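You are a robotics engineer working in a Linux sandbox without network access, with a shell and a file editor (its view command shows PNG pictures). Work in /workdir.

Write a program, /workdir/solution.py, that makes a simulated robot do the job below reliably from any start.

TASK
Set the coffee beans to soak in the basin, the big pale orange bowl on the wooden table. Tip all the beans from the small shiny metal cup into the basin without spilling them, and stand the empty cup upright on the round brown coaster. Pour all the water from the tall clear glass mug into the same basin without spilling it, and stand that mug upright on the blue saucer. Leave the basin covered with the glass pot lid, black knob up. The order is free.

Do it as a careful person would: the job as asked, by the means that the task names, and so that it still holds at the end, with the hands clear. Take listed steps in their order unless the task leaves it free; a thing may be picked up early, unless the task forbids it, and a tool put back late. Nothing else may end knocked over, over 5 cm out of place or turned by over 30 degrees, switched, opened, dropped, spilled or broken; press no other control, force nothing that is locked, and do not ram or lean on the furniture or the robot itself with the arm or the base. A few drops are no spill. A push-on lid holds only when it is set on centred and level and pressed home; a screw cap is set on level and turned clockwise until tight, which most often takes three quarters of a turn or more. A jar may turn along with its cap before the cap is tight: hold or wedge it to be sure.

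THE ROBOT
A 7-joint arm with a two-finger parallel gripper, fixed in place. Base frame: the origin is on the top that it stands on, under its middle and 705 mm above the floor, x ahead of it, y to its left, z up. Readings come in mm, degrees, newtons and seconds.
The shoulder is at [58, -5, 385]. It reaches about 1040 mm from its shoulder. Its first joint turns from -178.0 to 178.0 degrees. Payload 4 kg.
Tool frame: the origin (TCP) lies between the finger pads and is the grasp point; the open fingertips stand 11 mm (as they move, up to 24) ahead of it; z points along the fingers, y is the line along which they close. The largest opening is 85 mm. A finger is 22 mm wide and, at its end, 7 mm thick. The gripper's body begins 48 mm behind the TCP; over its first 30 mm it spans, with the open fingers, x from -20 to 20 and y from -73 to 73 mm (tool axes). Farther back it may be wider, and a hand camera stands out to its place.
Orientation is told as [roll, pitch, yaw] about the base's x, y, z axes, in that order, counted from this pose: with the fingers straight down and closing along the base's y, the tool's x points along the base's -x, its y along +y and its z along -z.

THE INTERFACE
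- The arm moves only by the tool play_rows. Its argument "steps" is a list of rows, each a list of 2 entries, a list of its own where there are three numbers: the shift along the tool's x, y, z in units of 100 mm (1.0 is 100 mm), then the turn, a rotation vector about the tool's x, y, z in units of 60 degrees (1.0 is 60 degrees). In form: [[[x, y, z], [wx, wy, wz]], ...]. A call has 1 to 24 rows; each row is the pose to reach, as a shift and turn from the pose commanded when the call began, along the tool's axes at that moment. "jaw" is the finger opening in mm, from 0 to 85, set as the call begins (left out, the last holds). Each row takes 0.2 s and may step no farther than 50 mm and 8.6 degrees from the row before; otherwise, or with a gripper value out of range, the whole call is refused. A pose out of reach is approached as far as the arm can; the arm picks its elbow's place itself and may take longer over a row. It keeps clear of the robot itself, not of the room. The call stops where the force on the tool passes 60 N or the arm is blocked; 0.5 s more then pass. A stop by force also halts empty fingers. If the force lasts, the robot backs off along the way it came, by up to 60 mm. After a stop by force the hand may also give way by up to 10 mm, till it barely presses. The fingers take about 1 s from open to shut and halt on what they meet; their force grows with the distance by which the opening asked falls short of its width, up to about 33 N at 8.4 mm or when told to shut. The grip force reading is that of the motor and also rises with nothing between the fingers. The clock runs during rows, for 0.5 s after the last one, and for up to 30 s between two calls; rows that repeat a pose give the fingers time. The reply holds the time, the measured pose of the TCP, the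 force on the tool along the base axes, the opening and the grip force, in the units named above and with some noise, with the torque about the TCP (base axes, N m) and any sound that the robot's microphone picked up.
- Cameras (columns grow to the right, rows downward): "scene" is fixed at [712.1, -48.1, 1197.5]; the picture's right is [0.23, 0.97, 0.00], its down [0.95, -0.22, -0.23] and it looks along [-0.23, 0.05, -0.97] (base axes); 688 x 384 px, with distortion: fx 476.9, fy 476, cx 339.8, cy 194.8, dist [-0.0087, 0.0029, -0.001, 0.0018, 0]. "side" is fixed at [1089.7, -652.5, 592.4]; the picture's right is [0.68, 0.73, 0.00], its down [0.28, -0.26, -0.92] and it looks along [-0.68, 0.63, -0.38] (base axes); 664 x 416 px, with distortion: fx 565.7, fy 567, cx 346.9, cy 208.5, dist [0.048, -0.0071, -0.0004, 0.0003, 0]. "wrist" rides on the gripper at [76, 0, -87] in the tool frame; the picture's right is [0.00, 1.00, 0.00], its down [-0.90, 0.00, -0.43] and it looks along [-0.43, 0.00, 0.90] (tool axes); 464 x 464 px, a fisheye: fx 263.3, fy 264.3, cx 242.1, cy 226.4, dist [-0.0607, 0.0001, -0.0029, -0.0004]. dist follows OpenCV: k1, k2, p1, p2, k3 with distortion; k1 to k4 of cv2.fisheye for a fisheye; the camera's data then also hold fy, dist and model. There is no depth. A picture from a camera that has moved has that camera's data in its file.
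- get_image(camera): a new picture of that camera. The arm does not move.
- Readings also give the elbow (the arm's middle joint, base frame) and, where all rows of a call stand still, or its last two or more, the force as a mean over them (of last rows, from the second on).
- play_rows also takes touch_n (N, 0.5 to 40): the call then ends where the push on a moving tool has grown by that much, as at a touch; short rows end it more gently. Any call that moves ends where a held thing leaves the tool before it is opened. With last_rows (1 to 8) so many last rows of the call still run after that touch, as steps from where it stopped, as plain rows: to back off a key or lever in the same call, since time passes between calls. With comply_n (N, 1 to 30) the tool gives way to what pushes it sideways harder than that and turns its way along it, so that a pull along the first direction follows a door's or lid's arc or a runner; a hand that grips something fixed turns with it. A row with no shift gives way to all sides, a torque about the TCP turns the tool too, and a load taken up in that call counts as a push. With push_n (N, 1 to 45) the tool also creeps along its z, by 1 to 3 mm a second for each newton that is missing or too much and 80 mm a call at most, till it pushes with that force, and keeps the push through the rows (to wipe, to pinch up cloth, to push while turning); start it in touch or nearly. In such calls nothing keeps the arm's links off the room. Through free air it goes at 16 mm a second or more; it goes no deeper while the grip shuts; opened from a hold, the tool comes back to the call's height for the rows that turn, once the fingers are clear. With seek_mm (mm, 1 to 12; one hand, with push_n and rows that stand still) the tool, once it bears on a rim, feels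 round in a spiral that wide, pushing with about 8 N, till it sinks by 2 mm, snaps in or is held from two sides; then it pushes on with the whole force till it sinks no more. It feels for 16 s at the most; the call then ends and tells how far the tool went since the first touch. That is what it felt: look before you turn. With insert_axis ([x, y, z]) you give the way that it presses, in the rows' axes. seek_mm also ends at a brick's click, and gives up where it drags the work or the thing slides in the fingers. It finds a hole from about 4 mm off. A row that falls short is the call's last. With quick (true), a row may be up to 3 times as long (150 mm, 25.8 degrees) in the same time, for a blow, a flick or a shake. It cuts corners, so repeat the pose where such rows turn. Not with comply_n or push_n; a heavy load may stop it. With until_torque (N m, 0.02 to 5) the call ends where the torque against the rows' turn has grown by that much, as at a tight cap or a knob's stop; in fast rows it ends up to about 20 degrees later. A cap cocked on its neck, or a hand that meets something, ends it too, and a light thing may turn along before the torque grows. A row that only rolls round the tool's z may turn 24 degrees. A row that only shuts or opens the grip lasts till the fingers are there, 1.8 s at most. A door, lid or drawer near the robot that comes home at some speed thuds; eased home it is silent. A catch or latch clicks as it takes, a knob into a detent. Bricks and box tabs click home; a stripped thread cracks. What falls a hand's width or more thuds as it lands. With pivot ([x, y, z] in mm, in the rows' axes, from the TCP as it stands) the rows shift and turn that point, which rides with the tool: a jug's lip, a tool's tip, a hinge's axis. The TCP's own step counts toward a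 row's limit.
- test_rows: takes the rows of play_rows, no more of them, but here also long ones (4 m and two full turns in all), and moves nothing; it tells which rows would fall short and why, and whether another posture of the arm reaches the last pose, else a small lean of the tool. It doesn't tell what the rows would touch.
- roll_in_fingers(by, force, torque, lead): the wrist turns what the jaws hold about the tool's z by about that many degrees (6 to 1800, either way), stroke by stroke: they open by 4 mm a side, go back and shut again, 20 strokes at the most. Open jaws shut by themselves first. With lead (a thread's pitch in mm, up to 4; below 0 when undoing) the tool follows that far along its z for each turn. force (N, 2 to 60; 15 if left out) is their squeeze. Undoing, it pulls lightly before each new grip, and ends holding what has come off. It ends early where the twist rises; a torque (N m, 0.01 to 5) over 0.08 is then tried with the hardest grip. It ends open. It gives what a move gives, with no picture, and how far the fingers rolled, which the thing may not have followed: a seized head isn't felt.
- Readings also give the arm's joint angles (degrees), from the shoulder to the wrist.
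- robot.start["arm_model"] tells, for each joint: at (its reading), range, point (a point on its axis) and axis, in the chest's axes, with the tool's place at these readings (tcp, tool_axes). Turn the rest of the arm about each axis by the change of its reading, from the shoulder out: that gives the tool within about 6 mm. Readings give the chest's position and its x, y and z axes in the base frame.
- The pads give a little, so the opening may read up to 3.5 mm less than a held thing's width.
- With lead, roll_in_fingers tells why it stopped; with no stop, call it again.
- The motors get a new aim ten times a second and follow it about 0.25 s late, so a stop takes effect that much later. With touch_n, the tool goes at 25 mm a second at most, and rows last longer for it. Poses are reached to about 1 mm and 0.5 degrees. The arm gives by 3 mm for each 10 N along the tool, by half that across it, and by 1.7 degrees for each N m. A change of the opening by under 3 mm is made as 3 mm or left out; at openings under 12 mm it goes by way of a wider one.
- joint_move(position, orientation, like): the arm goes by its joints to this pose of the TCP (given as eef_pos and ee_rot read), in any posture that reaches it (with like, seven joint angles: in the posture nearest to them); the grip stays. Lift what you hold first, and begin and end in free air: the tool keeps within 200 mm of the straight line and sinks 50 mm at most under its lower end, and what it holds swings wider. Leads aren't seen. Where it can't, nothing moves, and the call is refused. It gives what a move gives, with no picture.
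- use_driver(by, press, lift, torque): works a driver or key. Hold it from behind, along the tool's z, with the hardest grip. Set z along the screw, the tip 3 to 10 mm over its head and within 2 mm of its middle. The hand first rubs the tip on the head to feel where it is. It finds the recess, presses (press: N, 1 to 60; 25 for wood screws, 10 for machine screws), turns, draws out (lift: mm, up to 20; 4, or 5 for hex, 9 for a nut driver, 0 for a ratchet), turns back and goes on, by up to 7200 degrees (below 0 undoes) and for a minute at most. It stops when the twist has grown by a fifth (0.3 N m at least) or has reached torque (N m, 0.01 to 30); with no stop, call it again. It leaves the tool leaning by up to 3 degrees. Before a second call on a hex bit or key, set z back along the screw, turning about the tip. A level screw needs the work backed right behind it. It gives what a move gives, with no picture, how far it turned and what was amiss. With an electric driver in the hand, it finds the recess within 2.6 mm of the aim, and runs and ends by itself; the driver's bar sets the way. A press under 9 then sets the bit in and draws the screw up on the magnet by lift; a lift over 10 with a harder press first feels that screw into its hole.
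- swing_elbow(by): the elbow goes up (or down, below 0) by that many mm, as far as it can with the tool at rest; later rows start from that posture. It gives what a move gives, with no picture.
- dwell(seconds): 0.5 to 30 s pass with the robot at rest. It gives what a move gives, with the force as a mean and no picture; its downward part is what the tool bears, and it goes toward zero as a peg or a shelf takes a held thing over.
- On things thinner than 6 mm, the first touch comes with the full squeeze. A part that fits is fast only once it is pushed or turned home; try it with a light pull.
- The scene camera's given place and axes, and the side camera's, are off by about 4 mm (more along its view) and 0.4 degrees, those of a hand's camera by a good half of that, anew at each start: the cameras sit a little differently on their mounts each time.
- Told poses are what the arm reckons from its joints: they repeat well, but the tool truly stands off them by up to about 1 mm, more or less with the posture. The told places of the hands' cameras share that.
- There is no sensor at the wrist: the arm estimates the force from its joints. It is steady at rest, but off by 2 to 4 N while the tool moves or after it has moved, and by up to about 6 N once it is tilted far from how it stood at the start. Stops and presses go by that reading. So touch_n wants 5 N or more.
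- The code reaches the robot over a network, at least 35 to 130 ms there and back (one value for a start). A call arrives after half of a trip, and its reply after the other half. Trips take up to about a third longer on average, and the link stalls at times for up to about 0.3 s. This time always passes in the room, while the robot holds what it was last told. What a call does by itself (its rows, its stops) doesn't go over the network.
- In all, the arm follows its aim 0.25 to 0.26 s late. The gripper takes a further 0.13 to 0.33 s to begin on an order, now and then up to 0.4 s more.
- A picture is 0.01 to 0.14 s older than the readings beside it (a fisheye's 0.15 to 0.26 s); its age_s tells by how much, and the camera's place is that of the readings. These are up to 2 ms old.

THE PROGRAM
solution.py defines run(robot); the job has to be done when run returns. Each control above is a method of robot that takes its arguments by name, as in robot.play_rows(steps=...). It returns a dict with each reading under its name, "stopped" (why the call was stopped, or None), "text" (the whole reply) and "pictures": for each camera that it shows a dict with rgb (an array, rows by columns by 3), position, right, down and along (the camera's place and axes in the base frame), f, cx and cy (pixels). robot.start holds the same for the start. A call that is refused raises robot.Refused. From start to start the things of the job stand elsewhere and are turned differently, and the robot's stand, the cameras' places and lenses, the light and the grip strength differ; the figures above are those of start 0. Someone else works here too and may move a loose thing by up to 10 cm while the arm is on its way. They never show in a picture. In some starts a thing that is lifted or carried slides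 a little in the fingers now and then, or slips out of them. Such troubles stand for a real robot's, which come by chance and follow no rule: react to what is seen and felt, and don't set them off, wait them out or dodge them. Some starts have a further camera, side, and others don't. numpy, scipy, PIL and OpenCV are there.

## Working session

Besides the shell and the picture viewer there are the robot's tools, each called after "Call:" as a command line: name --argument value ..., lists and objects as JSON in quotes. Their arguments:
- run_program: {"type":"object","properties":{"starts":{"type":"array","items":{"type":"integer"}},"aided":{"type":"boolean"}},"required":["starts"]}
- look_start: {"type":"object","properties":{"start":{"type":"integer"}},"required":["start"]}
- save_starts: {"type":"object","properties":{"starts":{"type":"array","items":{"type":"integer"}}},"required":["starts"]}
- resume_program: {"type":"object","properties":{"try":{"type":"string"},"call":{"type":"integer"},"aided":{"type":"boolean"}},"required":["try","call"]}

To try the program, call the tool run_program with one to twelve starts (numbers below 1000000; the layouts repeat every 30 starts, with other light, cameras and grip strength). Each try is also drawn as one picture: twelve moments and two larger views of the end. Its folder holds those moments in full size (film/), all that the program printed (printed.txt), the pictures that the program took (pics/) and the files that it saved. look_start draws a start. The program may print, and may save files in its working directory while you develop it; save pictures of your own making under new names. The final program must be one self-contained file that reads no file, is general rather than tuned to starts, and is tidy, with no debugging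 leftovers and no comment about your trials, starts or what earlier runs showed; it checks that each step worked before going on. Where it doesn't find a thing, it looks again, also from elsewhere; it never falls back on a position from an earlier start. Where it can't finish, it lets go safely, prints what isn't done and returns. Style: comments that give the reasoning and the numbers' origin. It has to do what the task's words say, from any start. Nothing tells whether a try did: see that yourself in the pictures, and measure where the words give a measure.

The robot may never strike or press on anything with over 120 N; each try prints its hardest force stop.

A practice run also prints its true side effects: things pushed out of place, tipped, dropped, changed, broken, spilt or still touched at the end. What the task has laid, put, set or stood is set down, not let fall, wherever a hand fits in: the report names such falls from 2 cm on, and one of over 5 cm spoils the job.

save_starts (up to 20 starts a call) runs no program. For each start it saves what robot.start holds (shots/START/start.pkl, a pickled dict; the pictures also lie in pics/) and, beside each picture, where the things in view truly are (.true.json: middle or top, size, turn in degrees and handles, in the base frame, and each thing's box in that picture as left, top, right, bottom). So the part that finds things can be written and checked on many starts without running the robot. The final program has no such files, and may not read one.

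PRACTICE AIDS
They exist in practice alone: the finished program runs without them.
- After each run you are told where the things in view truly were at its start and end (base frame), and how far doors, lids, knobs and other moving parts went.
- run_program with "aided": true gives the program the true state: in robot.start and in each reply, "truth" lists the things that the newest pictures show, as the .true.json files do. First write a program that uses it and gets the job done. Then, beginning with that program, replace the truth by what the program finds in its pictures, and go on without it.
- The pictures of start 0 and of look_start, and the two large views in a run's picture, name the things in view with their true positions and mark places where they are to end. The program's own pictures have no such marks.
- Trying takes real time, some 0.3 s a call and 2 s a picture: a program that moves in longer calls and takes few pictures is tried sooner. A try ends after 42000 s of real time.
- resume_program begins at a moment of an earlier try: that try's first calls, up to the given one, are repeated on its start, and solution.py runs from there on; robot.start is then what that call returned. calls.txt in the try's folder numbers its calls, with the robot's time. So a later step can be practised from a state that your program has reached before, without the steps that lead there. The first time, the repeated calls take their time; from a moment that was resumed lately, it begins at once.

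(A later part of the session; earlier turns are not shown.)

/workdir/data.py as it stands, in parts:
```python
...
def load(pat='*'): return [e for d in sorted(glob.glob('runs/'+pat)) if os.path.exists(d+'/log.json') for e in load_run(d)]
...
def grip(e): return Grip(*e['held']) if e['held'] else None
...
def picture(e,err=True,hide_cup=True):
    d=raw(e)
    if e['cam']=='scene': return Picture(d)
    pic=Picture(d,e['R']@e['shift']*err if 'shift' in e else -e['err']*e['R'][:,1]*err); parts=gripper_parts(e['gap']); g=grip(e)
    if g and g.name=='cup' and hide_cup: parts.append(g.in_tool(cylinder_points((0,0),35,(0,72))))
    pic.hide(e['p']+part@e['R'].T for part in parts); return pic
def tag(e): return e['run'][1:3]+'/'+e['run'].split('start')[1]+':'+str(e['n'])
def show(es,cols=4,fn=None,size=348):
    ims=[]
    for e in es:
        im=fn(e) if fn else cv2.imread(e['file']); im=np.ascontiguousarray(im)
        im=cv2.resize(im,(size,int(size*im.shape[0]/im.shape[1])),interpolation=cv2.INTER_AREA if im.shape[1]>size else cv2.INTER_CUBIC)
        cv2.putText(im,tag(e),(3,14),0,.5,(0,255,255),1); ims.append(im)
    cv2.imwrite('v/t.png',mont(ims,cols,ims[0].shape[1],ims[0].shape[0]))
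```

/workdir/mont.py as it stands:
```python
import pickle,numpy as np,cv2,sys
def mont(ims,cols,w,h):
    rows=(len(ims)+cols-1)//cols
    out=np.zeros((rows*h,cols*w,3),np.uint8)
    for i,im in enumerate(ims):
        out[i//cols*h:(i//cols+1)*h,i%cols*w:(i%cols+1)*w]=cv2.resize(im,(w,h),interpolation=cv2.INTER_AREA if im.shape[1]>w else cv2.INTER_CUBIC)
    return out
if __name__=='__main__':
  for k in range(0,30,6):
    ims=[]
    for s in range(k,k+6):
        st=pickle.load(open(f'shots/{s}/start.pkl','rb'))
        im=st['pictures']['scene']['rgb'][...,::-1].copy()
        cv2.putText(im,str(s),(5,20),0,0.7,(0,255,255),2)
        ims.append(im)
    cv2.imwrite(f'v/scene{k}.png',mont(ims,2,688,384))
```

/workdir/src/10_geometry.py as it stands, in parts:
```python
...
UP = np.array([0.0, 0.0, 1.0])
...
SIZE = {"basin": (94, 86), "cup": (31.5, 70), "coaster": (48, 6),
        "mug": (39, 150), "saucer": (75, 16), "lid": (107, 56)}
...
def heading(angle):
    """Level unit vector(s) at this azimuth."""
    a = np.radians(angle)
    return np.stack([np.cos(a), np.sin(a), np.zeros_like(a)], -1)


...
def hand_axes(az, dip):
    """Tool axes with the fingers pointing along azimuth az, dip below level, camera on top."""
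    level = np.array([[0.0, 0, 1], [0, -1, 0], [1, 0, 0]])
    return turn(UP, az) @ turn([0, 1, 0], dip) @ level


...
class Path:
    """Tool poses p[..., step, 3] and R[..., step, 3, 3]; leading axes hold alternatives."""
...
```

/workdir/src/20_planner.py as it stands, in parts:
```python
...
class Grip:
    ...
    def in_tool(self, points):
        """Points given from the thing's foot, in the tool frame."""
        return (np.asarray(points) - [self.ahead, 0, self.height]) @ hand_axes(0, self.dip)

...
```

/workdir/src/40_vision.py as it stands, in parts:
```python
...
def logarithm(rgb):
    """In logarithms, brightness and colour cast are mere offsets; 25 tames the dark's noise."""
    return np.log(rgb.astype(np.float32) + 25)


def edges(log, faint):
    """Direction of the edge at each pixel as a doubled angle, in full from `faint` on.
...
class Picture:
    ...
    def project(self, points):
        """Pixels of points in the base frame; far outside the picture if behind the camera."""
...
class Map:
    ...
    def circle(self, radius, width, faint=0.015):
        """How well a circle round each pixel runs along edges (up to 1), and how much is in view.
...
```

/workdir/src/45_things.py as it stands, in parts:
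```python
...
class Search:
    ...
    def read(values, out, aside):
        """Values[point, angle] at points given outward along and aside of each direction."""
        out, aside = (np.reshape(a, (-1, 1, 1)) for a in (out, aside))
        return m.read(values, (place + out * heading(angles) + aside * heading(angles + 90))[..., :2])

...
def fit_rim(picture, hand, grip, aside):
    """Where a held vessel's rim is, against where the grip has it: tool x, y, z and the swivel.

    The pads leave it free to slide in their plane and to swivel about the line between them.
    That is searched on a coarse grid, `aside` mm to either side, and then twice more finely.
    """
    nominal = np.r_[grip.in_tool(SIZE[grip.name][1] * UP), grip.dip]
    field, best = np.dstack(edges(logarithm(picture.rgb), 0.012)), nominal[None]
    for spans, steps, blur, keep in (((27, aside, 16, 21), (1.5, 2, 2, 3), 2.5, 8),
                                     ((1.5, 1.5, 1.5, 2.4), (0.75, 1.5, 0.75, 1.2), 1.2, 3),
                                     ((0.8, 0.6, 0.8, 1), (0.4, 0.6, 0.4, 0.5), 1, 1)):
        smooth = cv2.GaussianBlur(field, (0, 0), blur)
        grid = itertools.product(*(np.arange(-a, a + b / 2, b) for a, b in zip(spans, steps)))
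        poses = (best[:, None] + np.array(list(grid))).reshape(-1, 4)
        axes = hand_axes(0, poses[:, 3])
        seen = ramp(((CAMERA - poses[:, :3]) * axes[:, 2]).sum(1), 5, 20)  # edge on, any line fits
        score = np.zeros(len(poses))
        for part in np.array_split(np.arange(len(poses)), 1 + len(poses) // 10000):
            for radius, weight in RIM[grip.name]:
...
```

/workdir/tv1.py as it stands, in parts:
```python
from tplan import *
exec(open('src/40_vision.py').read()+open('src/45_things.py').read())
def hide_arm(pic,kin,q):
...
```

View /workdir/runs/013_start56/film.png

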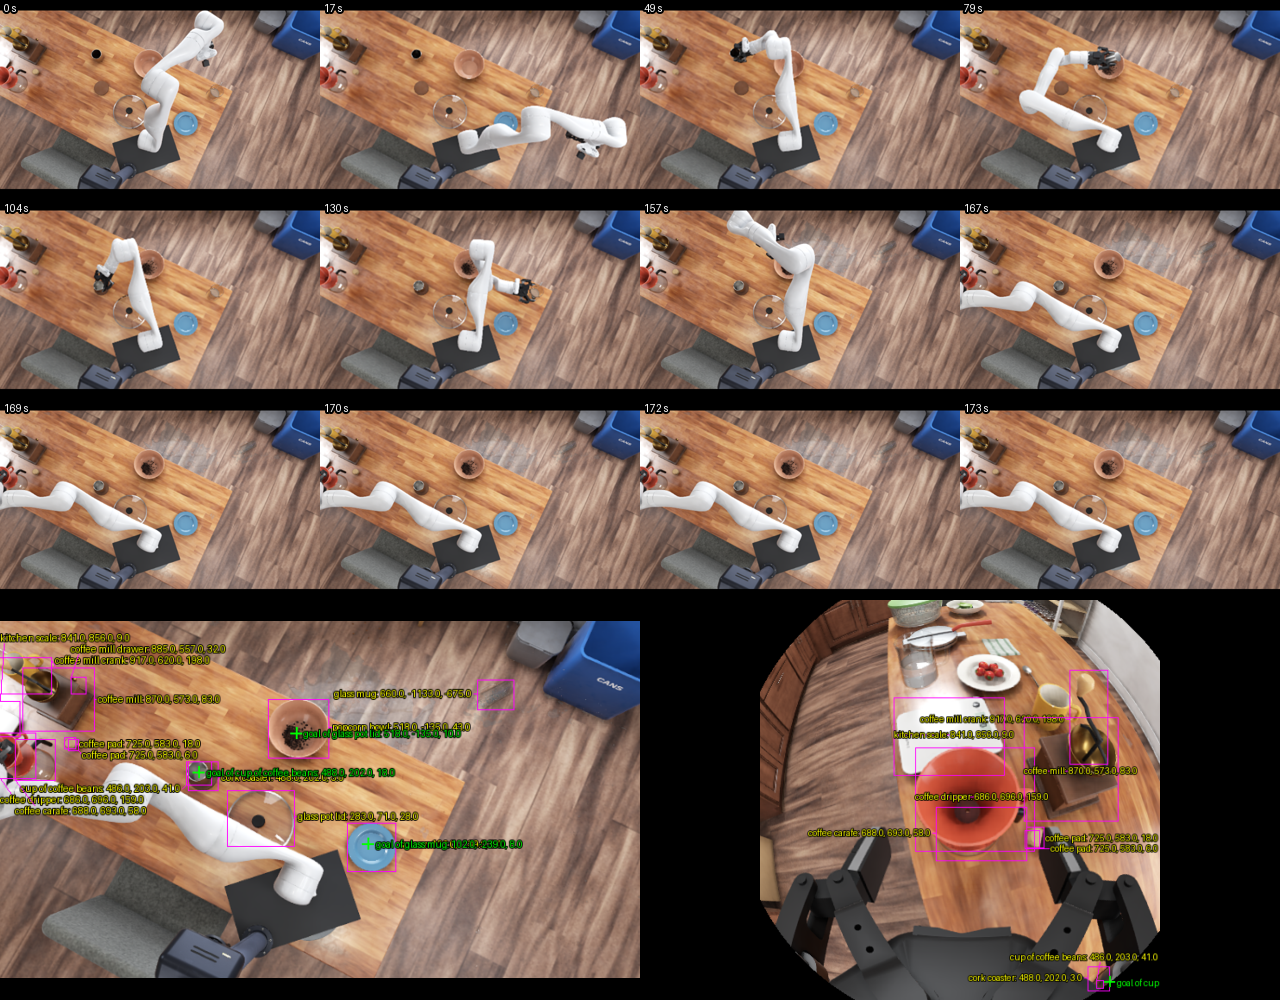

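```bash
cd /workdir; grep -n -B8 -A22 "left the tool;" runs/013_start7/printed.txt | cut -c1-200 | head -70; echo ------; grep -n -B24 -A22 "left the tool;" runs/013_start64/printed.txt | cut -c1-200 | head -90
```

```text
110-    [92] 235.7 joint <genexpr> [ 111.6 -390.1  124.4] F[ 1.6 -2.8  0.3] gap 85.3 0.1  
111-  search lid locate grasp score 0.91 off [-1.6  3.5] err [-2.9  0.3]
112-    [94] 237.2 play_ grasp [ 123.1 -374.3  135.1] F[-2.8 -0.7 -1.7] gap 85.3 0.1  
113-  search lid check_still_there grasp score 0.91 off [0.  0.6] err [-2.1  0.9]
114-    [96] 241.6 play_ grasp [ 147.9 -350.1   55.9] F[-2.1 -2.7 -0.3] gap 85.3 0.1  
115-    [97] 244.4 play_ grasp [ 148.  -350.5   56. ] F[-1.6 -0.8 -0.6] gap 41.2 41.8  
116-  shifts [-1.9  2.9  1.2] [-5.6 -6.8  0. ]
117-    [98] 246.2 play_ pick_up [ 147.4 -350.    87.7] F[-0.4 -0.5 -5. ] gap 41.2 41.8 rel [  1.9  -0.5 -27.7] tilt 0 / 0  
118:    [101] 247.9 play_ carry_over [ 168.1 -359.6  178.6] F[-0.1 -1.3 -0.9] gap 0.0 11.8 rel [  -7.6   21.2 -150.7] tilt 0 / 0 stopped in row 5: the held thing left the tool; the commanded pose is n
119:Setback: a move fell short (stopped in row 5: the held thing left the tool; the commanded pose is now the measured one).
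120-    [102] 249.9 play_ recover [ 168.2 -359.6  178.6] F[-0.2 -1.2 -1.1] gap 0.0 24.3 rel [  -7.9   21.3 -150.7] tilt 0 / 0  
121-    [103] 253.1 play_ recover [ 168.2 -359.6  178.6] F[-0.1 -1.3 -1. ] gap 85.3 0.1  
122-    [104] 255.3 play_ recover [ 147.4 -381.1  242.6] F[-0.3 -1.9  0. ] gap 85.3 0.1  
123-    [105] 256.5 play_ rise [ 147.2 -380.3  259.2] F[-1.6 -2.  -1.1] gap 85.3 0.0  
124-    [107] 258.1 joint <genexpr> [ 122.9 -385.8  319.1] F[ 1.  -1.4 -1.6] gap 85.3 0.1  
125-  search lid locate inspect score 0.89 off [-23.3  12.7] err [-2.1  3.1]
126-  GRASP [(0.7, 'lid', 65, 57, None, 75), (0.7, 'lid', 65, 57, None, 60)]
127-    [109] 261.1 joint joint_leg [  55.1 -459.8  285.2] F[-0.2  0.4  0.3] gap 85.3 0.0  
128-    [110] 262.8 joint joint_leg [  14.6 -529.9  321. ] F[ 1.6  0.1 -0.2] gap 85.3 0.1  
129-    [111] 265.5 joint travel [  76.  -566.6  443.8] F[ 0.8 -1.5  0.3] gap 85.3 0.1  
130-    [112] 268.1 joint travel [ 188.4 -582.1  274.2] F[ 1.4 -2.3  0.1] gap 85.3 0.0  
131-    [113] 270.7 joint travel [ 131.8 -397.1  124.9] F[-0.7  0.4 -1.5] gap 85.3 0.1  
132-  search lid locate grasp score 0.92 off [ 0.7 -3.7] err [-1.5 -0.7]
133-    [115] 272.2 play_ grasp [ 136.3 -385.7  134.2] F[-1.7 -1.1 -0.8] gap 85.3 0.1  
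134-  search lid check_still_there grasp score 0.92 off [-0.1  0.1] err [-1.1 -0.6]
135-    [117] 276.6 play_ grasp [ 146.4 -350.6   56.8] F[ 0.4 -1.1 -0.2] gap 85.3 0.1  
136-    [118] 279.8 play_ grasp [ 146.7 -350.7   56.8] F[-0.5 -1.  -1.5] gap 41.6 40.2  
137-  shifts [-1.9  2.9  1.2] [-5.6 -6.8  0. ]
138-    [119] 281.6 play_ pick_up [ 145.7 -350.    87. ] F[-0.3 -1.4 -5.2] gap 41.6 40.9 rel [  1.1  -0.1 -29. ] tilt 0 / 0  
139-    [122] 285.6 play_ carry_over [ 481.2 -381.7  178.1] F[-1.7 -1.4 -3.5] gap 41.6 40.3 rel [  0.9  -0.3 -29.1] tilt 0 / 0  
140-  search basin locate confirm score 0.75 off [-4.8 -2.9] err [-2.5 -1.3]
141-    [124] 287.1 play_ come_down [ 476.6 -385.9  173.5] F[-0.7 -1.4 -0.9] gap 41.6 40.5 rel [  0.9   0.1 -28.5] tilt 0 / 0  
------
109-    [94] 213.4 play_ carry_over [452.7 127.9 212.7] F[ 1.7 -0.7 -1.1] gap 76.7 27.4 rel [ 15.6 -14.5 -22. ] tilt 2 / 6  
110-    [95] 216.0 play_ confirm [452.8   4.5 242.4] F[-1.5  0.  -4.4] gap 76.7 27.2 rel [ 16.  -15.1 -22.4] tilt 47 / 51  
111-  fit [-4.1  0.  -2.8 -1.7] dip 25 height 93 ahead -3
112-  search saucer locate confirm score 0.91 off [-2.2 -7.1] err [-3.5 -0.8]
113-    [97] 219.8 play_ confirm [452.2 127.8 211.7] F[ 2.4 -2.6 -0.8] gap 76.7 27.5 rel [ 17.  -13.9 -22.8] tilt 0 / 7  
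114-    [98] 221.8 play_ come_down [450.2 125.5 130.1] F[ 2.7 -3.2 -1. ] gap 76.7 27.6 rel [ 17.4 -14.9 -23.1] tilt 0 / 7  
115-  fit [-0.8  0.   0.  -4.1] dip 25 height 95 ahead 1
116-    [100] 226.6 play_ touch_down [449.8 125.4 104.9] F[ 2.3 -1.3 -0.1] gap 76.7 27.4 rel [ 17.3 -14.3 -23. ] tilt 0 / 7 stopped in row 15: the force on the tool changed by as much as was asked; th
117-    [101] 229.1 play_ let_go [449.8 125.4 104.8] F[-1.7 -2.8  3.6] gap 85.3 0.0  
118-    [102] 231.3 play_ put_on_target [450.8  47.6 140.5] F[ 1.4 -1.5  0.8] gap 85.3 0.0  
119-  search saucer locate put_on_target score 0.88 off [ 1.1 -0.7] err [-2.3 -1.5]
120-    [104] 233.7 play_ put_on_target [449.3 112.3 223.9] F[ 1.9 -1.7  1.7] gap 85.3 0.1  
121-  search mug locate put_on_target score 0.88 off [-1.6 -1.4] err [ 0.1 -5. ]
122-  GRASP [(0.8, 'lid', 65, 57, None, -45), (0.8, 'lid', 65, 57, None, -75)]
123-    [107] 242.4 joint travel [626.1 498.1 425.2] F[ 1.9 -3.5  3.5] gap 85.3 0.0  
124-    [108] 246.5 joint joint_leg [489.4 513.9 257.1] F[ 3.9 -0.8  3. ] gap 85.3 0.0  
125-    [109] 250.6 joint joint_leg [111.  390.1 124.9] F[ 2.7 -0.9  0.7] gap 85.3 0.0  
126-  search lid locate grasp score 0.90 off [ 0.3 -0.1] err [-1.7  3.1]
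127-    [111] 252.1 play_ grasp [123.5 377.9 134.4] F[ 0.4  0.8 -0.1] gap 85.3 0.1  
128-  search lid check_still_there grasp score 0.90 off [-1.   0.3] err [-2.1  2.8]
129-    [113] 256.5 play_ grasp [149.1 352.1  57.2] F[ 1.   2.3 -0.2] gap 85.3 0.0  
130-    [114] 259.6 play_ grasp [148.7 351.9  57.2] F[2.  0.3 1.5] gap 41.0 27.8  
131-  shifts [ 0.1  0.9 -0.4] [ 7.7 12.3  0. ]
132-    [115] 261.4 play_ pick_up [149.6 352.3  86.8] F[ 2.4 -1.  -4.4] gap 41.0 27.8 rel [  1.9  -0.1 -28.8] tilt 0 / 0  
133:    [118] 263.2 play_ carry_over [155.  355.2 176. ] F[ 2.3  0.4 -1.8] gap 0.0 5.7 rel [   1.6   -3.2 -148. ] tilt 0 / 0 stopped in row 4: the held thing left the tool; the commanded pose is now t
134:Setback: a move fell short (stopped in row 4: the held thing left the tool; the commanded pose is now the measured one).
135-    [119] 265.2 play_ recover [155.  355.2 175.8] F[-0.2  1.4 -0.1] gap 0.0 17.3 rel [   1.4   -3.2 -147.8] tilt 0 / 0  
136-    [120] 268.4 play_ recover [155.  355.2 175.8] F[ 0.   1.5 -0.1] gap 85.3 0.0  
137-    [121] 270.6 play_ recover [134.6 375.9 240.5] F[ 1.   1.4 -0.6] gap 85.3 0.0  
138-    [122] 271.9 play_ rise [134.5 375.8 259.8] F[0.5 1.2 1.2] gap 85.3 0.1  
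139-    [124] 273.5 joint <genexpr> [109.4 381.5 319.5] F[ 2.1 -0.9 -1.2] gap 85.3 0.2  
140-  search lid locate inspect score 0.89 off [-4.   0.3] err [-2.   3.5]
141-  GRASP [(0.6, 'lid', 65, 57, None, -60), (0.7, 'lid', 65, 57, None, -45)]
142-    [126] 276.9 joint <genexpr> [125.7 400.3 124.3] F[ 1.6 -1.3  1. ] gap 85.3 0.1  
143-  search lid locate grasp score 0.89 off [-0.3  0.4] err [-2.1  3.7]
144-    [128] 278.4 play_ grasp [133.  385.8 134.6] F[-0.8  1.3 -1.1] gap 85.3 0.0  
145-  search lid check_still_there grasp score 0.90 off [0.1 0.4] err [-1.7  3.6]
146-    [130] 282.9 play_ grasp [151.1 355.7  56.8] F[0.6 1.7 2.2] gap 85.3 0.1  
147-    [131] 286.3 play_ grasp [150.8 355.8  56.8] F[-0.7  0.5 -0.8] gap 41.8 27.7  
148-  shifts [ 0.1  0.9 -0.4] [ 7.7 12.3  0. ]
149-    [132] 288.1 play_ pick_up [151.3 354.8  87.5] F[ 0.1 -0.8 -3.1] gap 41.8 27.6 rel [  4.1  -0.4 -28.5] tilt 0 / 0  
150-    [135] 291.9 play_ carry_over [442.8 376.6 178.1] F[ 0.  1. -3.] gap 41.8 27.8 rel [  4.2  -0.  -29.1] tilt 0 / 0  
151-  search basin locate confirm score 0.68 off [0.4 2.3] err [-2.3  3.1]
152-    [137] 293.3 play_ come_down [445.9 377.7 173.5] F[ 1.   0.3 -2.8] gap 41.8 27.3 rel [  3.5   0.5 -28.5] tilt 0 / 0  
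153-    [139] 297.4 play_ touch_down [446.3 377.8 142.8] F[-0.3  1.3  0.6] gap 41.8 28.2 rel [  4.1  -0.5 -28.8] tilt 0 / 0 stopped in row 17: the force on the tool changed by as much as was asked; th
154-    [140] 300.2 play_ let_go [446.7 377.7 142.9] F[1.4 0.7 2.7] gap 85.3 0.1  
155-    [141] 302.5 play_ put_on_target [428.5 409.2 220.4] F[ 0.6  1.6 -1.1] gap 85.3 0.1  
156-    [142] 303.9 play_ put_on_target [420.7 422.4 209.9] F[0.5 0.9 0.8] gap 85.3 0.1  
```

```bash
cd /workdir; grep -l "left the tool" runs/*/printed.txt; grep -l "left the tool" runs/*/calls.txt; ls runs | wc -l; sed -n 50,62p runs/013_start56/calls.txt | cut -c1-400
```

```text
runs/013_start56/printed.txt
runs/013_start64/printed.txt
runs/013_start7/printed.txt
46
50 123.7 s get_image
51 126.0 s play_rows
52 126.2 s get_image
53 130.5 s play_rows
54 133.1 s play_rows
55 134.9 s play_rows
56 135.1 s get_image
57 136.4 s test_rows
58 138.4 s play_rows
59 140.4 s play_rows
60 143.7 s play_rows
61 145.9 s play_rows
62 147.3 s play_rows
```

```bash
cd /workdir; sed -n 52,108p runs/013_start64/printed.txt | cut -c1-170; echo -----; grep -n -B22 -A16 "not yet empty" runs/013_start61/printed.txt | cut -c1-170
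```

```text
    [42] 100.7 play_ touch_down [184.6 771.3  48.9] F[ 4.1 -0.1  1.8] gap 60.8 25.7 rel [ 3.7  0.6 -7.9] tilt 0 / 0 stopped in row 17: the force on the tool changed by as
    [43] 103.4 play_ let_go [184.4 771.4  48.8] F[3.3 0.1 0.9] gap 85.0 0.1  
    [44] 105.6 play_ put_on_target [184.3 701.4  97.8] F[2.8 0.  0.7] gap 85.0 0.1  
  search coaster locate put_on_target score 0.89 off [ 0.8 -2.6] err [-1.3 -1.9]
    [46] 107.6 play_ put_on_target [184.2 759.2 141.1] F[ 1.4 -2.   2.1] gap 85.0 0.0  
  search cup locate put_on_target score 0.92 off [-0.9  3.2] err [ 0.  -1.1]
  search cup notice_moves views score 0.63 off [ 30.  -52.4] err [ 29.3 -53. ]
  GRASP [(6.2, 'mug', 18, 92, -50.0, 78), (6.2, 'mug', 18, 92, -40.0, 68)]
    [49] 114.5 joint travel [537.7 631.  480.6] F[ 1.4 -3.1  2.5] gap 85.0 0.1  
    [50] 117.1 joint travel [610.1 356.2 712.3] F[ 3.4 -1.2  3. ] gap 85.0 0.0  
    [51] 119.7 joint travel [647.8  90.3 413.5] F[4.2 0.3 2.4] gap 85.0 0.2  
    [52] 122.3 joint travel [ 406.2 -103.3  214.3] F[ 2.  -1.3  1.7] gap 85.0 0.0  
  search mug locate grasp score 0.85 off [-3.   0.8] err [-0.7 -2.9]
  handle 26.0 expected 28.0 err 1
    [54] 124.6 play_ grasp [ 389.  -167.5  119. ] F[ 2.3 -1.9  1.9] gap 85.0 0.0  
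  search mug check_still_there grasp score 0.81 off [1.3 6.1] err [1.3 4.5]
    [56] 129.0 play_ grasp [407.2 -88.8  91.6] F[ 1.  -2.8  2. ] gap 85.0 0.0  
    [57] 131.7 play_ grasp [406.8 -89.1  91.7] F[ 1.4 -1.9  1.6] gap 76.7 27.6  
  shifts [ 0.1  0.9 -0.4] [ 7.7 12.3  0. ]
    [58] 134.3 play_ pick_up [406.3 -88.9 123.5] F[-0.3 -1.6  3.7] gap 78.1 27.5 rel [ 14.8 -13.  -48.5] tilt 1 / 0  
  fit [-24.8   0.    7.9  16.2] dip 18 height 92 ahead 0
    [60] 137.5 play_ recover [406.3 -88.9 123.5] F[-0.2 -1.5  3.4] gap 78.1 28.1 rel [ 14.8 -13.  -48.5] tilt 1 / 0  
    [61] 139.7 play_ rise [406.2 -88.8 258.2] F[ 1.9 -0.7 -5.1] gap 78.1 27.5 rel [ 14.9 -13.  -48.2] tilt 1 / 0  
    [62] 141.3 play_ recover [406.6 -87.9 258.8] F[ 2.1  0.7 -4.9] gap 78.1 28.8 rel [ 14.4 -13.7 -47.6] tilt 16 / 16  
    [64] 142.7 play_ carry_over [403.9 -98.6 240. ] F[ 2.2 -0.4 -3. ] gap 78.1 27.4 rel [ 15.2 -13.1 -47.7] tilt 16 / 16  
    [65] 144.8 play_ come_down [404.5 -96.7 149.2] F[ 1.6 -2.6 -2.9] gap 78.1 27.6 rel [ 14.9 -12.9 -47.9] tilt 16 / 16  
  fit [ -3.4  -0.5  -0.3 -15.2] dip 34 height 119 ahead -9
    [67] 147.6 play_ come_down [406.2 -88.3 150.9] F[ 3.6 -2.8 -3.3] gap 78.1 27.8 rel [ 15.2 -13.3 -47.7] tilt 1 / 1  
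    [68] 151.3 play_ touch_down [406.1 -88.  123.3] F[ 2.  -1.9 -1.1] gap 78.1 27.7 rel [ 14.9 -13.4 -48.1] tilt 1 / 1 stopped in row 15: the force on the tool changed by
    [69] 153.7 play_ let_go [406.6 -87.9 123.4] F[ 4.5 -2.9  3.2] gap 85.3 0.0  
    [70] 156.9 play_ put_back [ 403.  -100.3  217.3] F[ 1.3 -2.6  1.1] gap 85.3 0.0  
Setback: the mug has slid in the fingers.
    [71] 158.4 play_ rise [ 402.6 -100.4  259.4] F[ 3.1 -2.1 -1.2] gap 85.3 0.0  
  GRASP [(6.3, 'mug', 18, 92, -50.0, 75), (6.3, 'mug', 18, 92, -40.0, 65)]
    [73] 163.7 joint <genexpr> [ 403.  -100.5  214.7] F[ 2.9 -0.2  2.1] gap 85.3 0.1  
  search mug locate grasp score 0.86 off [-2.5 -0.9] err [-0.5 -2.5]
  handle 26.0 expected 25.0 err 1
    [75] 166.0 play_ grasp [ 382.7 -167.8  118.3] F[ 4.1 -1.9  1.5] gap 85.3 0.1  
  search mug check_still_there grasp score 0.81 off [2.  6.6] err [1.7 4.8]
    [77] 170.4 play_ grasp [404.3 -88.8  91.6] F[ 2.  -2.8  4.2] gap 85.3 0.1  
    [78] 172.9 play_ grasp [404.3 -89.1  91.7] F[ 4.9 -2.8  4. ] gap 76.7 27.4  
  shifts [ 0.1  0.9 -0.4] [ 7.7 12.3  0. ]
    [79] 174.7 play_ pick_up [404.  -88.6 121.9] F[ 2.4 -1.4 -6. ] gap 76.7 27.5 rel [ 14.7 -13.8 -16.8] tilt 0 / 0  
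  fit [ 4.9 -1.5 -2.9 12.1] dip 18 height 92 ahead 0
    [82] 180.7 play_ pour [507.3 332.7 210. ] F[ 0.1 -2.3 -5. ] gap 76.3 26.9 rel [ 15.7 -14.3 -17.1] tilt 10 / 12  
    [83] 182.7 play_ confirm [516.5 252.2 239.7] F[ 0.5 -1.4 -5.6] gap 76.3 27.2 rel [ 15.3 -15.  -18.2] tilt 40 / 42  
  fit [-6.8  0.   0.  -5.5] dip 30 height 88 ahead -12
  search basin locate confirm score 0.80 off [-2.9  2.3] err [-2.9  1.4]
    [85] 186.0 play_ confirm [508.4 332.9 210.1] F[ 2.5 -1.3 -4.2] gap 76.3 26.8 rel [ 15.8 -14.1 -18.2] tilt 10 / 12  
    [86] 189.8 play_ pour [524.7 326.7 159.2] F[ 1.2  0.7 -4.6] gap 76.3 27.6 rel [ 16.1 -14.9 -17.9] tilt 54 / 56  
  fit [ 1.1  1.5 -1.1 -2.3] dip 25 height 93 ahead -3
  search basin check_still_there pour score 0.79 off [ 2.3 -1.5] err [-0.4 -0.7]
    [88] 196.7 play_ pour [516.  333.5 145.2] F[ 2.1 -1.7 -4. ] gap 76.3 26.9 rel [ 15.7 -14.6 -17.6] tilt 89 / 91  
    [89] 202.1 play_ pour [488.6 348.5 163. ] F[ 2.8  0.2 -2.3] gap 76.3 26.9 rel [ 15.2 -14.6 -17.1] tilt 124 / 126  
    [90] 204.2 dwell pour [488.8 348.1 163. ] F[ 3.   0.2 -2.2] gap 76.3 27.0 rel [ 15.6 -14.3 -17.9] tilt 124 / 126  
  fit [-0.4  1.5 -1.1  0. ] dip 25 height 93 ahead -3
    [92] 210.6 play_ pour [500.7 342.1 195.7] F[ 0.5 -3.6 -1.3] gap 76.3 27.1 rel [ 15.5 -14.9 -18. ] tilt 4 / 7  
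-----
96-    [78] 173.2 joint travel [ 494.7 -778.   214.8] F[1.6 3.3 0.3] gap 85.1 0.0  
97-  search mug locate grasp score 0.84 off [2.6 2. ] err [-0.9  3.1]
98-  handle -152.0 expected -512.0 err 2
99-    [80] 175.7 play_ grasp [ 498.6 -707.8  118.5] F[0.9 5.2 1.1] gap 85.1 0.0  
100-  search mug check_still_there grasp score 0.67 off [  2.1 -11.3] err [-0.2 -8.3]
101-    [82] 180.1 play_ grasp [ 494.2 -788.8   92.1] F[-0.1  6.   0.3] gap 85.1 0.1  
102-    [83] 182.6 play_ grasp [ 495.7 -788.3   92.8] F[3.8 5.  1.5] gap 78.3 25.4  
103-  shifts [-6.8  1.4  7.6] [-2.7  0.1  0. ]
104-    [84] 186.0 play_ pick_up [ 464.3 -735.5  121.4] F[ 4.1  5.1 -7.3] gap 78.3 24.8 rel [ 12.1 -15.9 -18.4] tilt 0 / 0  
105-  fit [-0.4  0.5  2.7  1.4] dip 18 height 92 ahead 0
106-    [87] 192.6 play_ pour [ 455.6 -186.9  212.2] F[ 1.9  5.3 -5.8] gap 78.3 24.6 rel [ 12.1 -16.6 -18.2] tilt 0 / 0  
107-    [88] 195.9 play_ confirm [ 455.8 -118.8  240.5] F[-1.   3.7 -5.9] gap 78.3 24.4 rel [ 12.5 -16.7 -18. ] tilt 44 / 45  
108-  fit [-0.8  0.5  0.   0.7] dip 18 height 92 ahead 0
109-  search basin locate confirm score 0.84 off [ 0.5 -0.4] err [-0.7  0.9]
110-    [90] 199.8 play_ confirm [ 455.9 -187.   211.9] F[ 1.9  5.7 -4.7] gap 78.3 24.3 rel [ 12.1 -15.9 -17.8] tilt 1 / 0  
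111-    [91] 203.6 play_ pour [ 456.6 -157.1  157.2] F[ 1.2  2.4 -6.7] gap 78.3 24.2 rel [ 12.3 -16.6 -18.4] tilt 47 / 50  
112-  fit [-2.2  1.5 -0.4  3.1] dip 18 height 92 ahead 0
113-  search basin check_still_there pour score 0.70 off [-2.  -1.9] err [-2.6 -0.7]
114-    [93] 210.2 play_ pour [ 455.8 -164.4  143.4] F[ 0.3  1.9 -7.8] gap 78.3 24.5 rel [ 17.  -15.8 -15.9] tilt 72 / 85  
115-    [94] 215.7 play_ pour [ 456.9 -194.9  162.2] F[ 1.2  0.8 -4.7] gap 78.3 24.7 rel [ 17.7 -15.9 -16.2] tilt 107 / 120  
116-    [95] 217.8 dwell pour [ 456.8 -195.1  162.3] F[ 1.3  0.9 -4.7] gap 78.3 24.9 rel [ 17.8 -15.8 -16.4] tilt 107 / 120  
117-  fit [-9.   0.5 -4.9 15.4] dip 18 height 92 ahead 0
118:Setback: the mug is not yet empty.
119-    [97] 220.8 play_ recover [ 456.8 -195.1  162.3] F[ 1.3  0.9 -4.8] gap 78.3 25.0 rel [ 17.8 -15.8 -16.4] tilt 107 / 120  
120-    [98] 226.0 play_ recover [ 455.9 -186.9  193.7] F[ 1.9  5.4 -5.7] gap 78.3 24.2 rel [ 16.2 -15.8 -16.6] tilt 9 / 0  
121-    [99] 227.6 play_ rise [ 455.9 -186.5  261. ] F[ 0.   4.7 -4.5] gap 78.3 24.6 rel [ 16.5 -15.9 -16.9] tilt 9 / 0  
122-    [100] 229.2 play_ recover [ 456.2 -186.7  260.5] F[ 0.   3.2 -5. ] gap 78.3 24.5 rel [ 16.4 -16.2 -16.8] tilt 6 / 16  
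123-  fit [ 6.   2.6 -0.4 -5.9] dip 33 height 99 ahead -6
124-    [104] 233.0 play_ pour [ 456.4 -183.6  214.9] F[-1.   5.7 -2.5] gap 78.3 24.7 rel [ 16.3 -16.4 -16.5] tilt 0 / 10  
125-    [105] 236.6 play_ confirm [ 456.3 -151.   243.8] F[ 0.2  0.7 -5.3] gap 78.3 24.2 rel [ 16.2 -16.3 -16.5] tilt 45 / 54  
126-  fit [-1.5  0.   0.5 -0.4] dip 28 height 93 ahead -3
127-  search basin locate confirm score 0.86 off [-1.  -0.5] err [-1.6  2.7]
128-    [107] 240.3 play_ confirm [ 456.3 -182.6  215.5] F[ 0.1  5.3 -4.6] gap 78.3 24.6 rel [ 16.4 -16.4 -17. ] tilt 0 / 10  
129-    [108] 244.1 play_ pour [ 455.6 -156.   159.2] F[ 2.2  0.9 -4. ] gap 78.3 24.6 rel [ 16.1 -15.6 -16.4] tilt 50 / 60  
130-  fit [-2.6  0.5  1.1  1.7] dip 28 height 93 ahead -3
131-  search basin check_still_there pour score 0.88 off [-0.8 -0.4] err [-2.2  2. ]
132-    [110] 250.8 play_ pour [ 455.4 -166.1  147.3] F[ 1.   1.4 -6.6] gap 78.3 24.4 rel [ 15.7 -15.5 -16.8] tilt 85 / 95  
133-    [111] 256.2 play_ pour [ 455.8 -198.7  165. ] F[-0.7  0.2 -7. ] gap 78.3 24.9 rel [ 16.6 -15.8 -17.1] tilt 120 / 129  
134-    [112] 258.3 dwell pour [ 455.8 -198.7  165.1] F[-0.5  0.2 -7. ] gap 78.3 24.9 rel [ 16.6 -15.8 -17. ] tilt 120 / 129  
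```

```bash
cd /workdir; grep -h "search mug locate" runs/01[23]*/printed.txt | awk '{print $4, $6}' | sort | awk '{a[$1]=a[$1]" "$2} END{for(k in a) print k, a[k]}'; cat data.py; cat mock.py | head -80
```

```text
inspect  0.33 0.65 0.66 0.67 0.67 0.71 0.74 0.78 0.78 0.79 0.81 0.81 0.81 0.81 0.82 0.82 0.83 0.84 0.84 0.84 0.85 0.85 0.85 0.85 0.85 0.85 0.86 0.86 0.87 0.87 0.88 0.88
put_on_target  0.86 0.88 0.88 0.89 0.89 0.90 0.90 0.91 0.92 0.93 0.94
grasp  0.82 0.83 0.83 0.84 0.84 0.84 0.84 0.85 0.85 0.85 0.85 0.86 0.86 0.86 0.86 0.87 0.87 0.88 0.88 0.90 0.90 0.91
import sys,glob,time,pickle,json,os
exec(''.join(open(f).read() for f in sorted(glob.glob('src/*.py'))))
from mont import mont
np.set_printoptions(precision=1,suppress=True,linewidth=170)
def load_run(d):
    L=json.load(open(d+'/log.json')); fs=sorted(f for f in glob.glob(d+'/pics/*.png') if not f.split('/')[-1].startswith('000'))
    out=[]; k=0
    for e in L:
        while k<len(fs):
            j=json.load(open(fs[k][:-4]+'.json')); k+=1
            if fs[k-1].endswith(e['cam']+'.png') and np.allclose(j['position'],e['pos'],atol=.11): e['file']=fs[k-1]; e['lens']=j; e['run']=d.split('/')[-1]; e['p']=np.array(e['p']); e['R']=np.array(e['R']); out.append(e); break
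    return out
def load(pat='*'): return [e for d in sorted(glob.glob('runs/'+pat)) if os.path.exists(d+'/log.json') for e in load_run(d)]
def true(e,n):
    t=e['truth'][n]; c=np.array(t['centre'],float)
    if n=='mug': c=c-19.5*heading(t['yaw'])
    return at_height(c,t['foot_top_z'][0])
def grip(e): return Grip(*e['held']) if e['held'] else None
def raw(e): d=dict(e['lens']); d['rgb']=cv2.imread(e['file'])[...,::-1]; return d
def picture(e,err=True,hide_cup=True):
    d=raw(e)
    if e['cam']=='scene': return Picture(d)
    pic=Picture(d,e['R']@e['shift']*err if 'shift' in e else -e['err']*e['R'][:,1]*err); parts=gripper_parts(e['gap']); g=grip(e)
    if g and g.name=='cup' and hide_cup: parts.append(g.in_tool(cylinder_points((0,0),35,(0,72))))
    pic.hide(e['p']+part@e['R'].T for part in parts); return pic
def tag(e): return e['run'][1:3]+'/'+e['run'].split('start')[1]+':'+str(e['n'])
def show(es,cols=4,fn=None,size=348):
    ims=[]
    for e in es:
        im=fn(e) if fn else cv2.imread(e['file']); im=np.ascontiguousarray(im)
        im=cv2.resize(im,(size,int(size*im.shape[0]/im.shape[1])),interpolation=cv2.INTER_AREA if im.shape[1]>size else cv2.INTER_CUBIC)
        cv2.putText(im,tag(e),(3,14),0,.5,(0,255,255),1); ims.append(im)
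    cv2.imwrite('v/t.png',mont(ims,cols,ims[0].shape[1],ims[0].shape[0]))
import sys,glob,time,pickle,json
import tplan
exec(''.join(open(f).read() for f in sorted(glob.glob('src/*.py'))))
np.set_printoptions(precision=1,suppress=True,linewidth=170)
class Refused(Exception): pass
class Mock:
    Refused=Refused
    def __init__(s,seed,move=None,verbose=False):
        s.start,s.W,s.h=tplan.layout(seed); s.kin=Kinematics(s.start); s.q=np.array(s.start['joint angles'],float); s.gap=85.3; s.held=None; s.t=0; s.n=0; s.pics=0
        s.move=move; s.top=0; s.rng=np.random.default_rng(seed); s.mingap=(99,''); s.v=verbose; s.poured={}
    def pose(s): p,R=s.kin.forward(s.q[None])[:2]; return p[0],R[0]
    def reply(s,stopped=None):
        p,R=s.pose(); s.n+=1
        return {'t':s.t,'eef_pos':p.tolist(),'ee_rot':Rotation.from_matrix(R@FINGERS_DOWN).as_euler('xyz',degrees=True).tolist(),'joint angles':s.q.tolist(),'finger_gap':s.gap,'stopped':stopped,'text':'','contact_force':[0,0,0]}
    def update(s):
        p,R=s.pose(); s.top=max(s.top,p[2])
        if s.held:
            n,off,A=s.held; s.W[n]=p+R@off; M=R@A
            if n=='mug': s.h=float(azimuth(M[:,0]))
            if M[2,2]<-0.3: s.poured[n]=distance(s.W[n]+M[:,2]*SIZE[n][1],s.W['basin']).round()
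        if s.move and s.move!=(s.held or [0])[0] and distance(p,s.W[s.move])<200 and p[2]<300:
            for _ in range(100):
                new=s.W[s.move]+s.rng.uniform(50,100)*heading(s.rng.uniform(0,360))
                if all(distance(new,v)>SIZE[k][0]+SIZE[s.move][0]+30 for k,v in s.W.items() if k!=s.move) and distance(new,s.kin.shoulder)<940 and (np.abs(new[:2]-PLATE_MIDDLE)-PLATE_HALF).max()>SIZE[s.move][0]+15: s.W[s.move]=new; break
            s.move=None
    def play_rows(s,steps,jaw=None,touch_n=None):
        p0,R0=s.pose(); a=np.array(steps,float); assert 1<=len(a)<=24
        d=np.diff(np.r_[np.zeros((1,2,3)),a],axis=0); assert np.linalg.norm(d[:,0],axis=1).max()<=.5 and np.linalg.norm(d[:,1],axis=1).max()<=8.6/60,np.linalg.norm(d,axis=2).max(0)
        if jaw is not None:
            if jaw>80:
                s.gap=85.3
                if s.held: s.W[s.held[0]]=s.W[s.held[0]].copy()
                s.held=None
            elif not s.held:
                s.gap=0
                for n in WIDTH:
                    if distance(p0,s.W[n])<12 and p0[2]<s.W[n][2]+SIZE[n][1]+8: s.held=(n,(s.W[n]-p0)@R0,R0.T@turn(UP,s.h)); s.gap=WIDTH[n]
        last=p0
        for sh,w in a:
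            p=p0+R0@sh*100; R=R0@turn(w,60.); s.t+=max(.2,np.linalg.norm(p-last)/25 if touch_n else 0); last=p
            for _ in range(4): q,e,_=s.kin.step(s.q[None],p[None],R[None]); s.q=q[0]
            s.update()
            if e[0]>3: return s.reply('short')
            if s.held and touch_n:
                n=s.held[0]; floor=max([0]+[SEAT[k] for k in SEAT if distance(s.W[k],s.W[n])<SIZE[k][0]])
                if s.W[n][2]<floor: s.t+=.5; return s.reply('touch')
        s.t+=.5; return s.reply()
    def test_rows(s,steps): return {'text':'every row is in reach'}
    def dwell(s,seconds): s.t+=seconds; return s.reply()
    def joint_move(s,position,orientation,like): s.t+=1+np.abs(np.array(like)-s.q).max()/25; s.q=np.array(like); s.update(); return s.reply()
    def get_image(s,camera): s.pics+=1; return {'pictures':{camera:s.start['pictures'][camera]}}
def search(self,name,picture,middle,half=NEARBY,mark=None):
    w=self.robot.W[name]
    if distance(w,middle)>half: return 0.1,middle
    return 0.9,at_height(w+(0 if picture.fisheye else np.array([8,-9,0])),middle[2])
Survey.search=search
def fit_rim(*a): return np.full(4,1e-3)
def beans_left(*a): return False
def refine(picture,name,place): return place
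def handle_direction(picture,place,e=None): return M.h
if __name__=='__main__':
  for seed in eval(sys.argv[1]):
    mv=sys.argv[2] if len(sys.argv)>2 else None
    if mv=='any': mv=list(SIZE)[(seed+seed//30)%6]
    M=Mock(seed,mv); t=time.time(); print('==',seed,mv); run(M)
    print('   sim %.0f calls %d pics %d cpu %.0f'%(M.t,M.n,M.pics,time.time()-t),{n:round(float(distance(M.W[n],M.W[k]))) for n,k in TARGET.items()},M.poured,'top %.0f'%M.top,flush=True)
```

```bash
cd /workdir; cp -r src old/src_v3; python3 - <<'E'
import re
p='src/45_things.py'; s=open(p).read()
old=s[s.index('    The pads leave it free to slide'):s.index('    for spans, steps, blur, keep in')]
new='''    The pads leave it free to slide in their plane and to swivel about the line between them.
    That is searched on a coarse grid, `aside` mm to either side, and then twice more finely.
    A rim that stands far over the pads has far to sink, so it gets a second grid lower down.
    """
    rims = np.arange(SIZE[grip.name][1], grip.height + 10, -45.0)
    best = np.array([[*grip.in_tool(z * UP), grip.dip] for z in [SIZE[grip.name][1], *rims[1:]]])
    field, nominal = np.dstack(edges(logarithm(picture.rgb), 0.012)), best[0]
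'''
s=s.replace(old,new); open(p,'w').write(s)
E
cat > t13.py <<'E'
from data import *
import re
ns={}; exec(''.join(open(f).read() for f in sorted(glob.glob('old/src_v3/*.py'))),ns)
es=[e for e in load('01[23]*') if e['held'] and e['held'][0]=='mug' and e['cam']=='wrist' and 'mug' in e['seen']]
print(len(es))
for e in es:
    g=grip(e); pic=picture(e); t=time.time(); a=fit_rim(pic,Path(e['p'],e['R']),g,2); t=time.time()-t; b=ns['fit_rim'](pic,Path(e['p'],e['R']),g,2)
    if np.abs(a-b).max()>.5 or abs(a[3])>7 or abs(a[0])>12: print(tag(e),e['who'][1],'dip %.0f h %.0f'%(g.dip,g.height),a,b,'%.1fs'%t,flush=True)
E
OMP_NUM_THREADS=1 timeout 560 python3 t13.py
```

```text
73
13/35:65 check_grip dip 18 h 92 [ -2.2   2.6 -10.4   9.1] [ -2.2   2.6 -10.4   9.1] 1.7s
13/35:80 check_grip dip 33 h 90 [-63.2   0.6  31.1 -17.8] [-1.5  0.9  2.  -3.4] 1.7s
13/45:50 check_grip dip 18 h 76 [ 4.2  1.5 -1.9  1.8] [ 4.2  1.5 -2.5  1. ] 1.7s
13/61:96 check_grip dip 18 h 92 [-9.   0.5 -4.9 15.4] [-9.   0.5 -4.9 15.4] 1.6s
13/64:59 check_grip dip 18 h 92 [-24.8   0.    7.9  16.2] [-24.8   0.    7.9  16.2] 1.7s
13/64:66 check_grip dip 34 h 119 [ -3.4  -0.5  -0.3 -15.2] [ -3.4  -0.5  -0.3 -15.2] 0.9s
13/64:80 check_grip dip 18 h 92 [-60.   -0.6  15.9  15. ] [ 4.9 -1.5 -2.9 12.1] 1.7s
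13/7:70 check_grip dip 18 h 84 [-5.2 -1.5 -3.5 10.3] [-5.2 -1.5 -3.5 10.3] 1.7s
13/7:83 check_grip dip 28 h 93 [-64.8  -0.9  26.5 -19.8] [-2.2 -2.   0.4  4.2] 1.7s
```

```bash
cd /workdir; sed -n '/^def fit_rim/,/^def beans_left/p' src/45_things.py; cat > t13.py <<'E'
from data import *
es={tag(e):e for e in load('013*')}
def fn(e):
    im=cv2.imread(e['file']); g=grip(e); pic=picture(e); f=fit_rim(pic,Path(e['p'],e['R']),g,2)
    c=g.in_tool(150*UP)+f[:3]; ring=c+37.5*heading(np.arange(0,360,12))@hand_axes(0,g.dip+f[3])
    for u,v in pic.project(e['p']+ring@e['R'].T): cv2.circle(im,(int(u),int(v)),1,(0,0,255),-1)
    return im
show([es[k] for k in ['13/35:80','13/64:80','13/7:83','13/64:59','13/64:66','13/56:56']],3,fn,464)
E
OMP_NUM_THREADS=1 python3 t13.py
```

```text
def fit_rim(picture, hand, grip, aside):
    """Where a held vessel's rim is, against where the grip has it: tool x, y, z and the swivel.

    The pads leave it free to slide in their plane and to swivel about the line between them.
    That is searched on a coarse grid, `aside` mm to either side, and then twice more finely.
    A rim that stands far over the pads has far to sink, so it gets a second grid lower down.
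    """
    rims = np.arange(SIZE[grip.name][1], grip.height + 10, -45.0)
    best = np.array([[*grip.in_tool(z * UP), grip.dip] for z in [SIZE[grip.name][1], *rims[1:]]])
    field, nominal = np.dstack(edges(logarithm(picture.rgb), 0.012)), best[0]
    for spans, steps, blur, keep in (((27, aside, 16, 21), (1.5, 2, 2, 3), 2.5, 8),
                                     ((1.5, 1.5, 1.5, 2.4), (0.75, 1.5, 0.75, 1.2), 1.2, 3),
                                     ((0.8, 0.6, 0.8, 1), (0.4, 0.6, 0.4, 0.5), 1, 1)):
        smooth = cv2.GaussianBlur(field, (0, 0), blur)
        grid = itertools.product(*(np.arange(-a, a + b / 2, b) for a, b in zip(spans, steps)))
        poses = (best[:, None] + np.array(list(grid))).reshape(-1, 4)
        axes = hand_axes(0, poses[:, 3])
        seen = ramp(((CAMERA - poses[:, :3]) * axes[:, 2]).sum(1), 5, 20)  # edge on, any line fits
        score = np.zeros(len(poses))
        for part in np.array_split(np.arange(len(poses)), 1 + len(poses) // 10000):
            for radius, weight in RIM[grip.name]:
                ring = poses[part, None, :3] + radius * heading(np.arange(0, 360, 4)) @ axes[part]
                uv = picture.project(hand.p[0] + ring @ hand.R[0].T)
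                along = np.roll(uv, -1, 1) - np.roll(uv, 1, 1)
                normal = 2 * np.arctan2(along[..., 0], -along[..., 1])
                cosine, sine = np.moveaxis(cv2.remap(smooth, uv, None, cv2.INTER_LINEAR), -1, 0)
                score[part] += weight * np.average(cosine * np.cos(normal) + sine * np.sin(normal),
                                                   1, np.linalg.norm(along, axis=-1))
        score = score * seen - 0.002 * np.abs(poses[:, 3] - grip.dip)  # a close call goes to no swivel
        best = poses[np.argsort(-score)[:keep]]
    return best[0] - nominal


def beans_left(picture, hand, grip):
```

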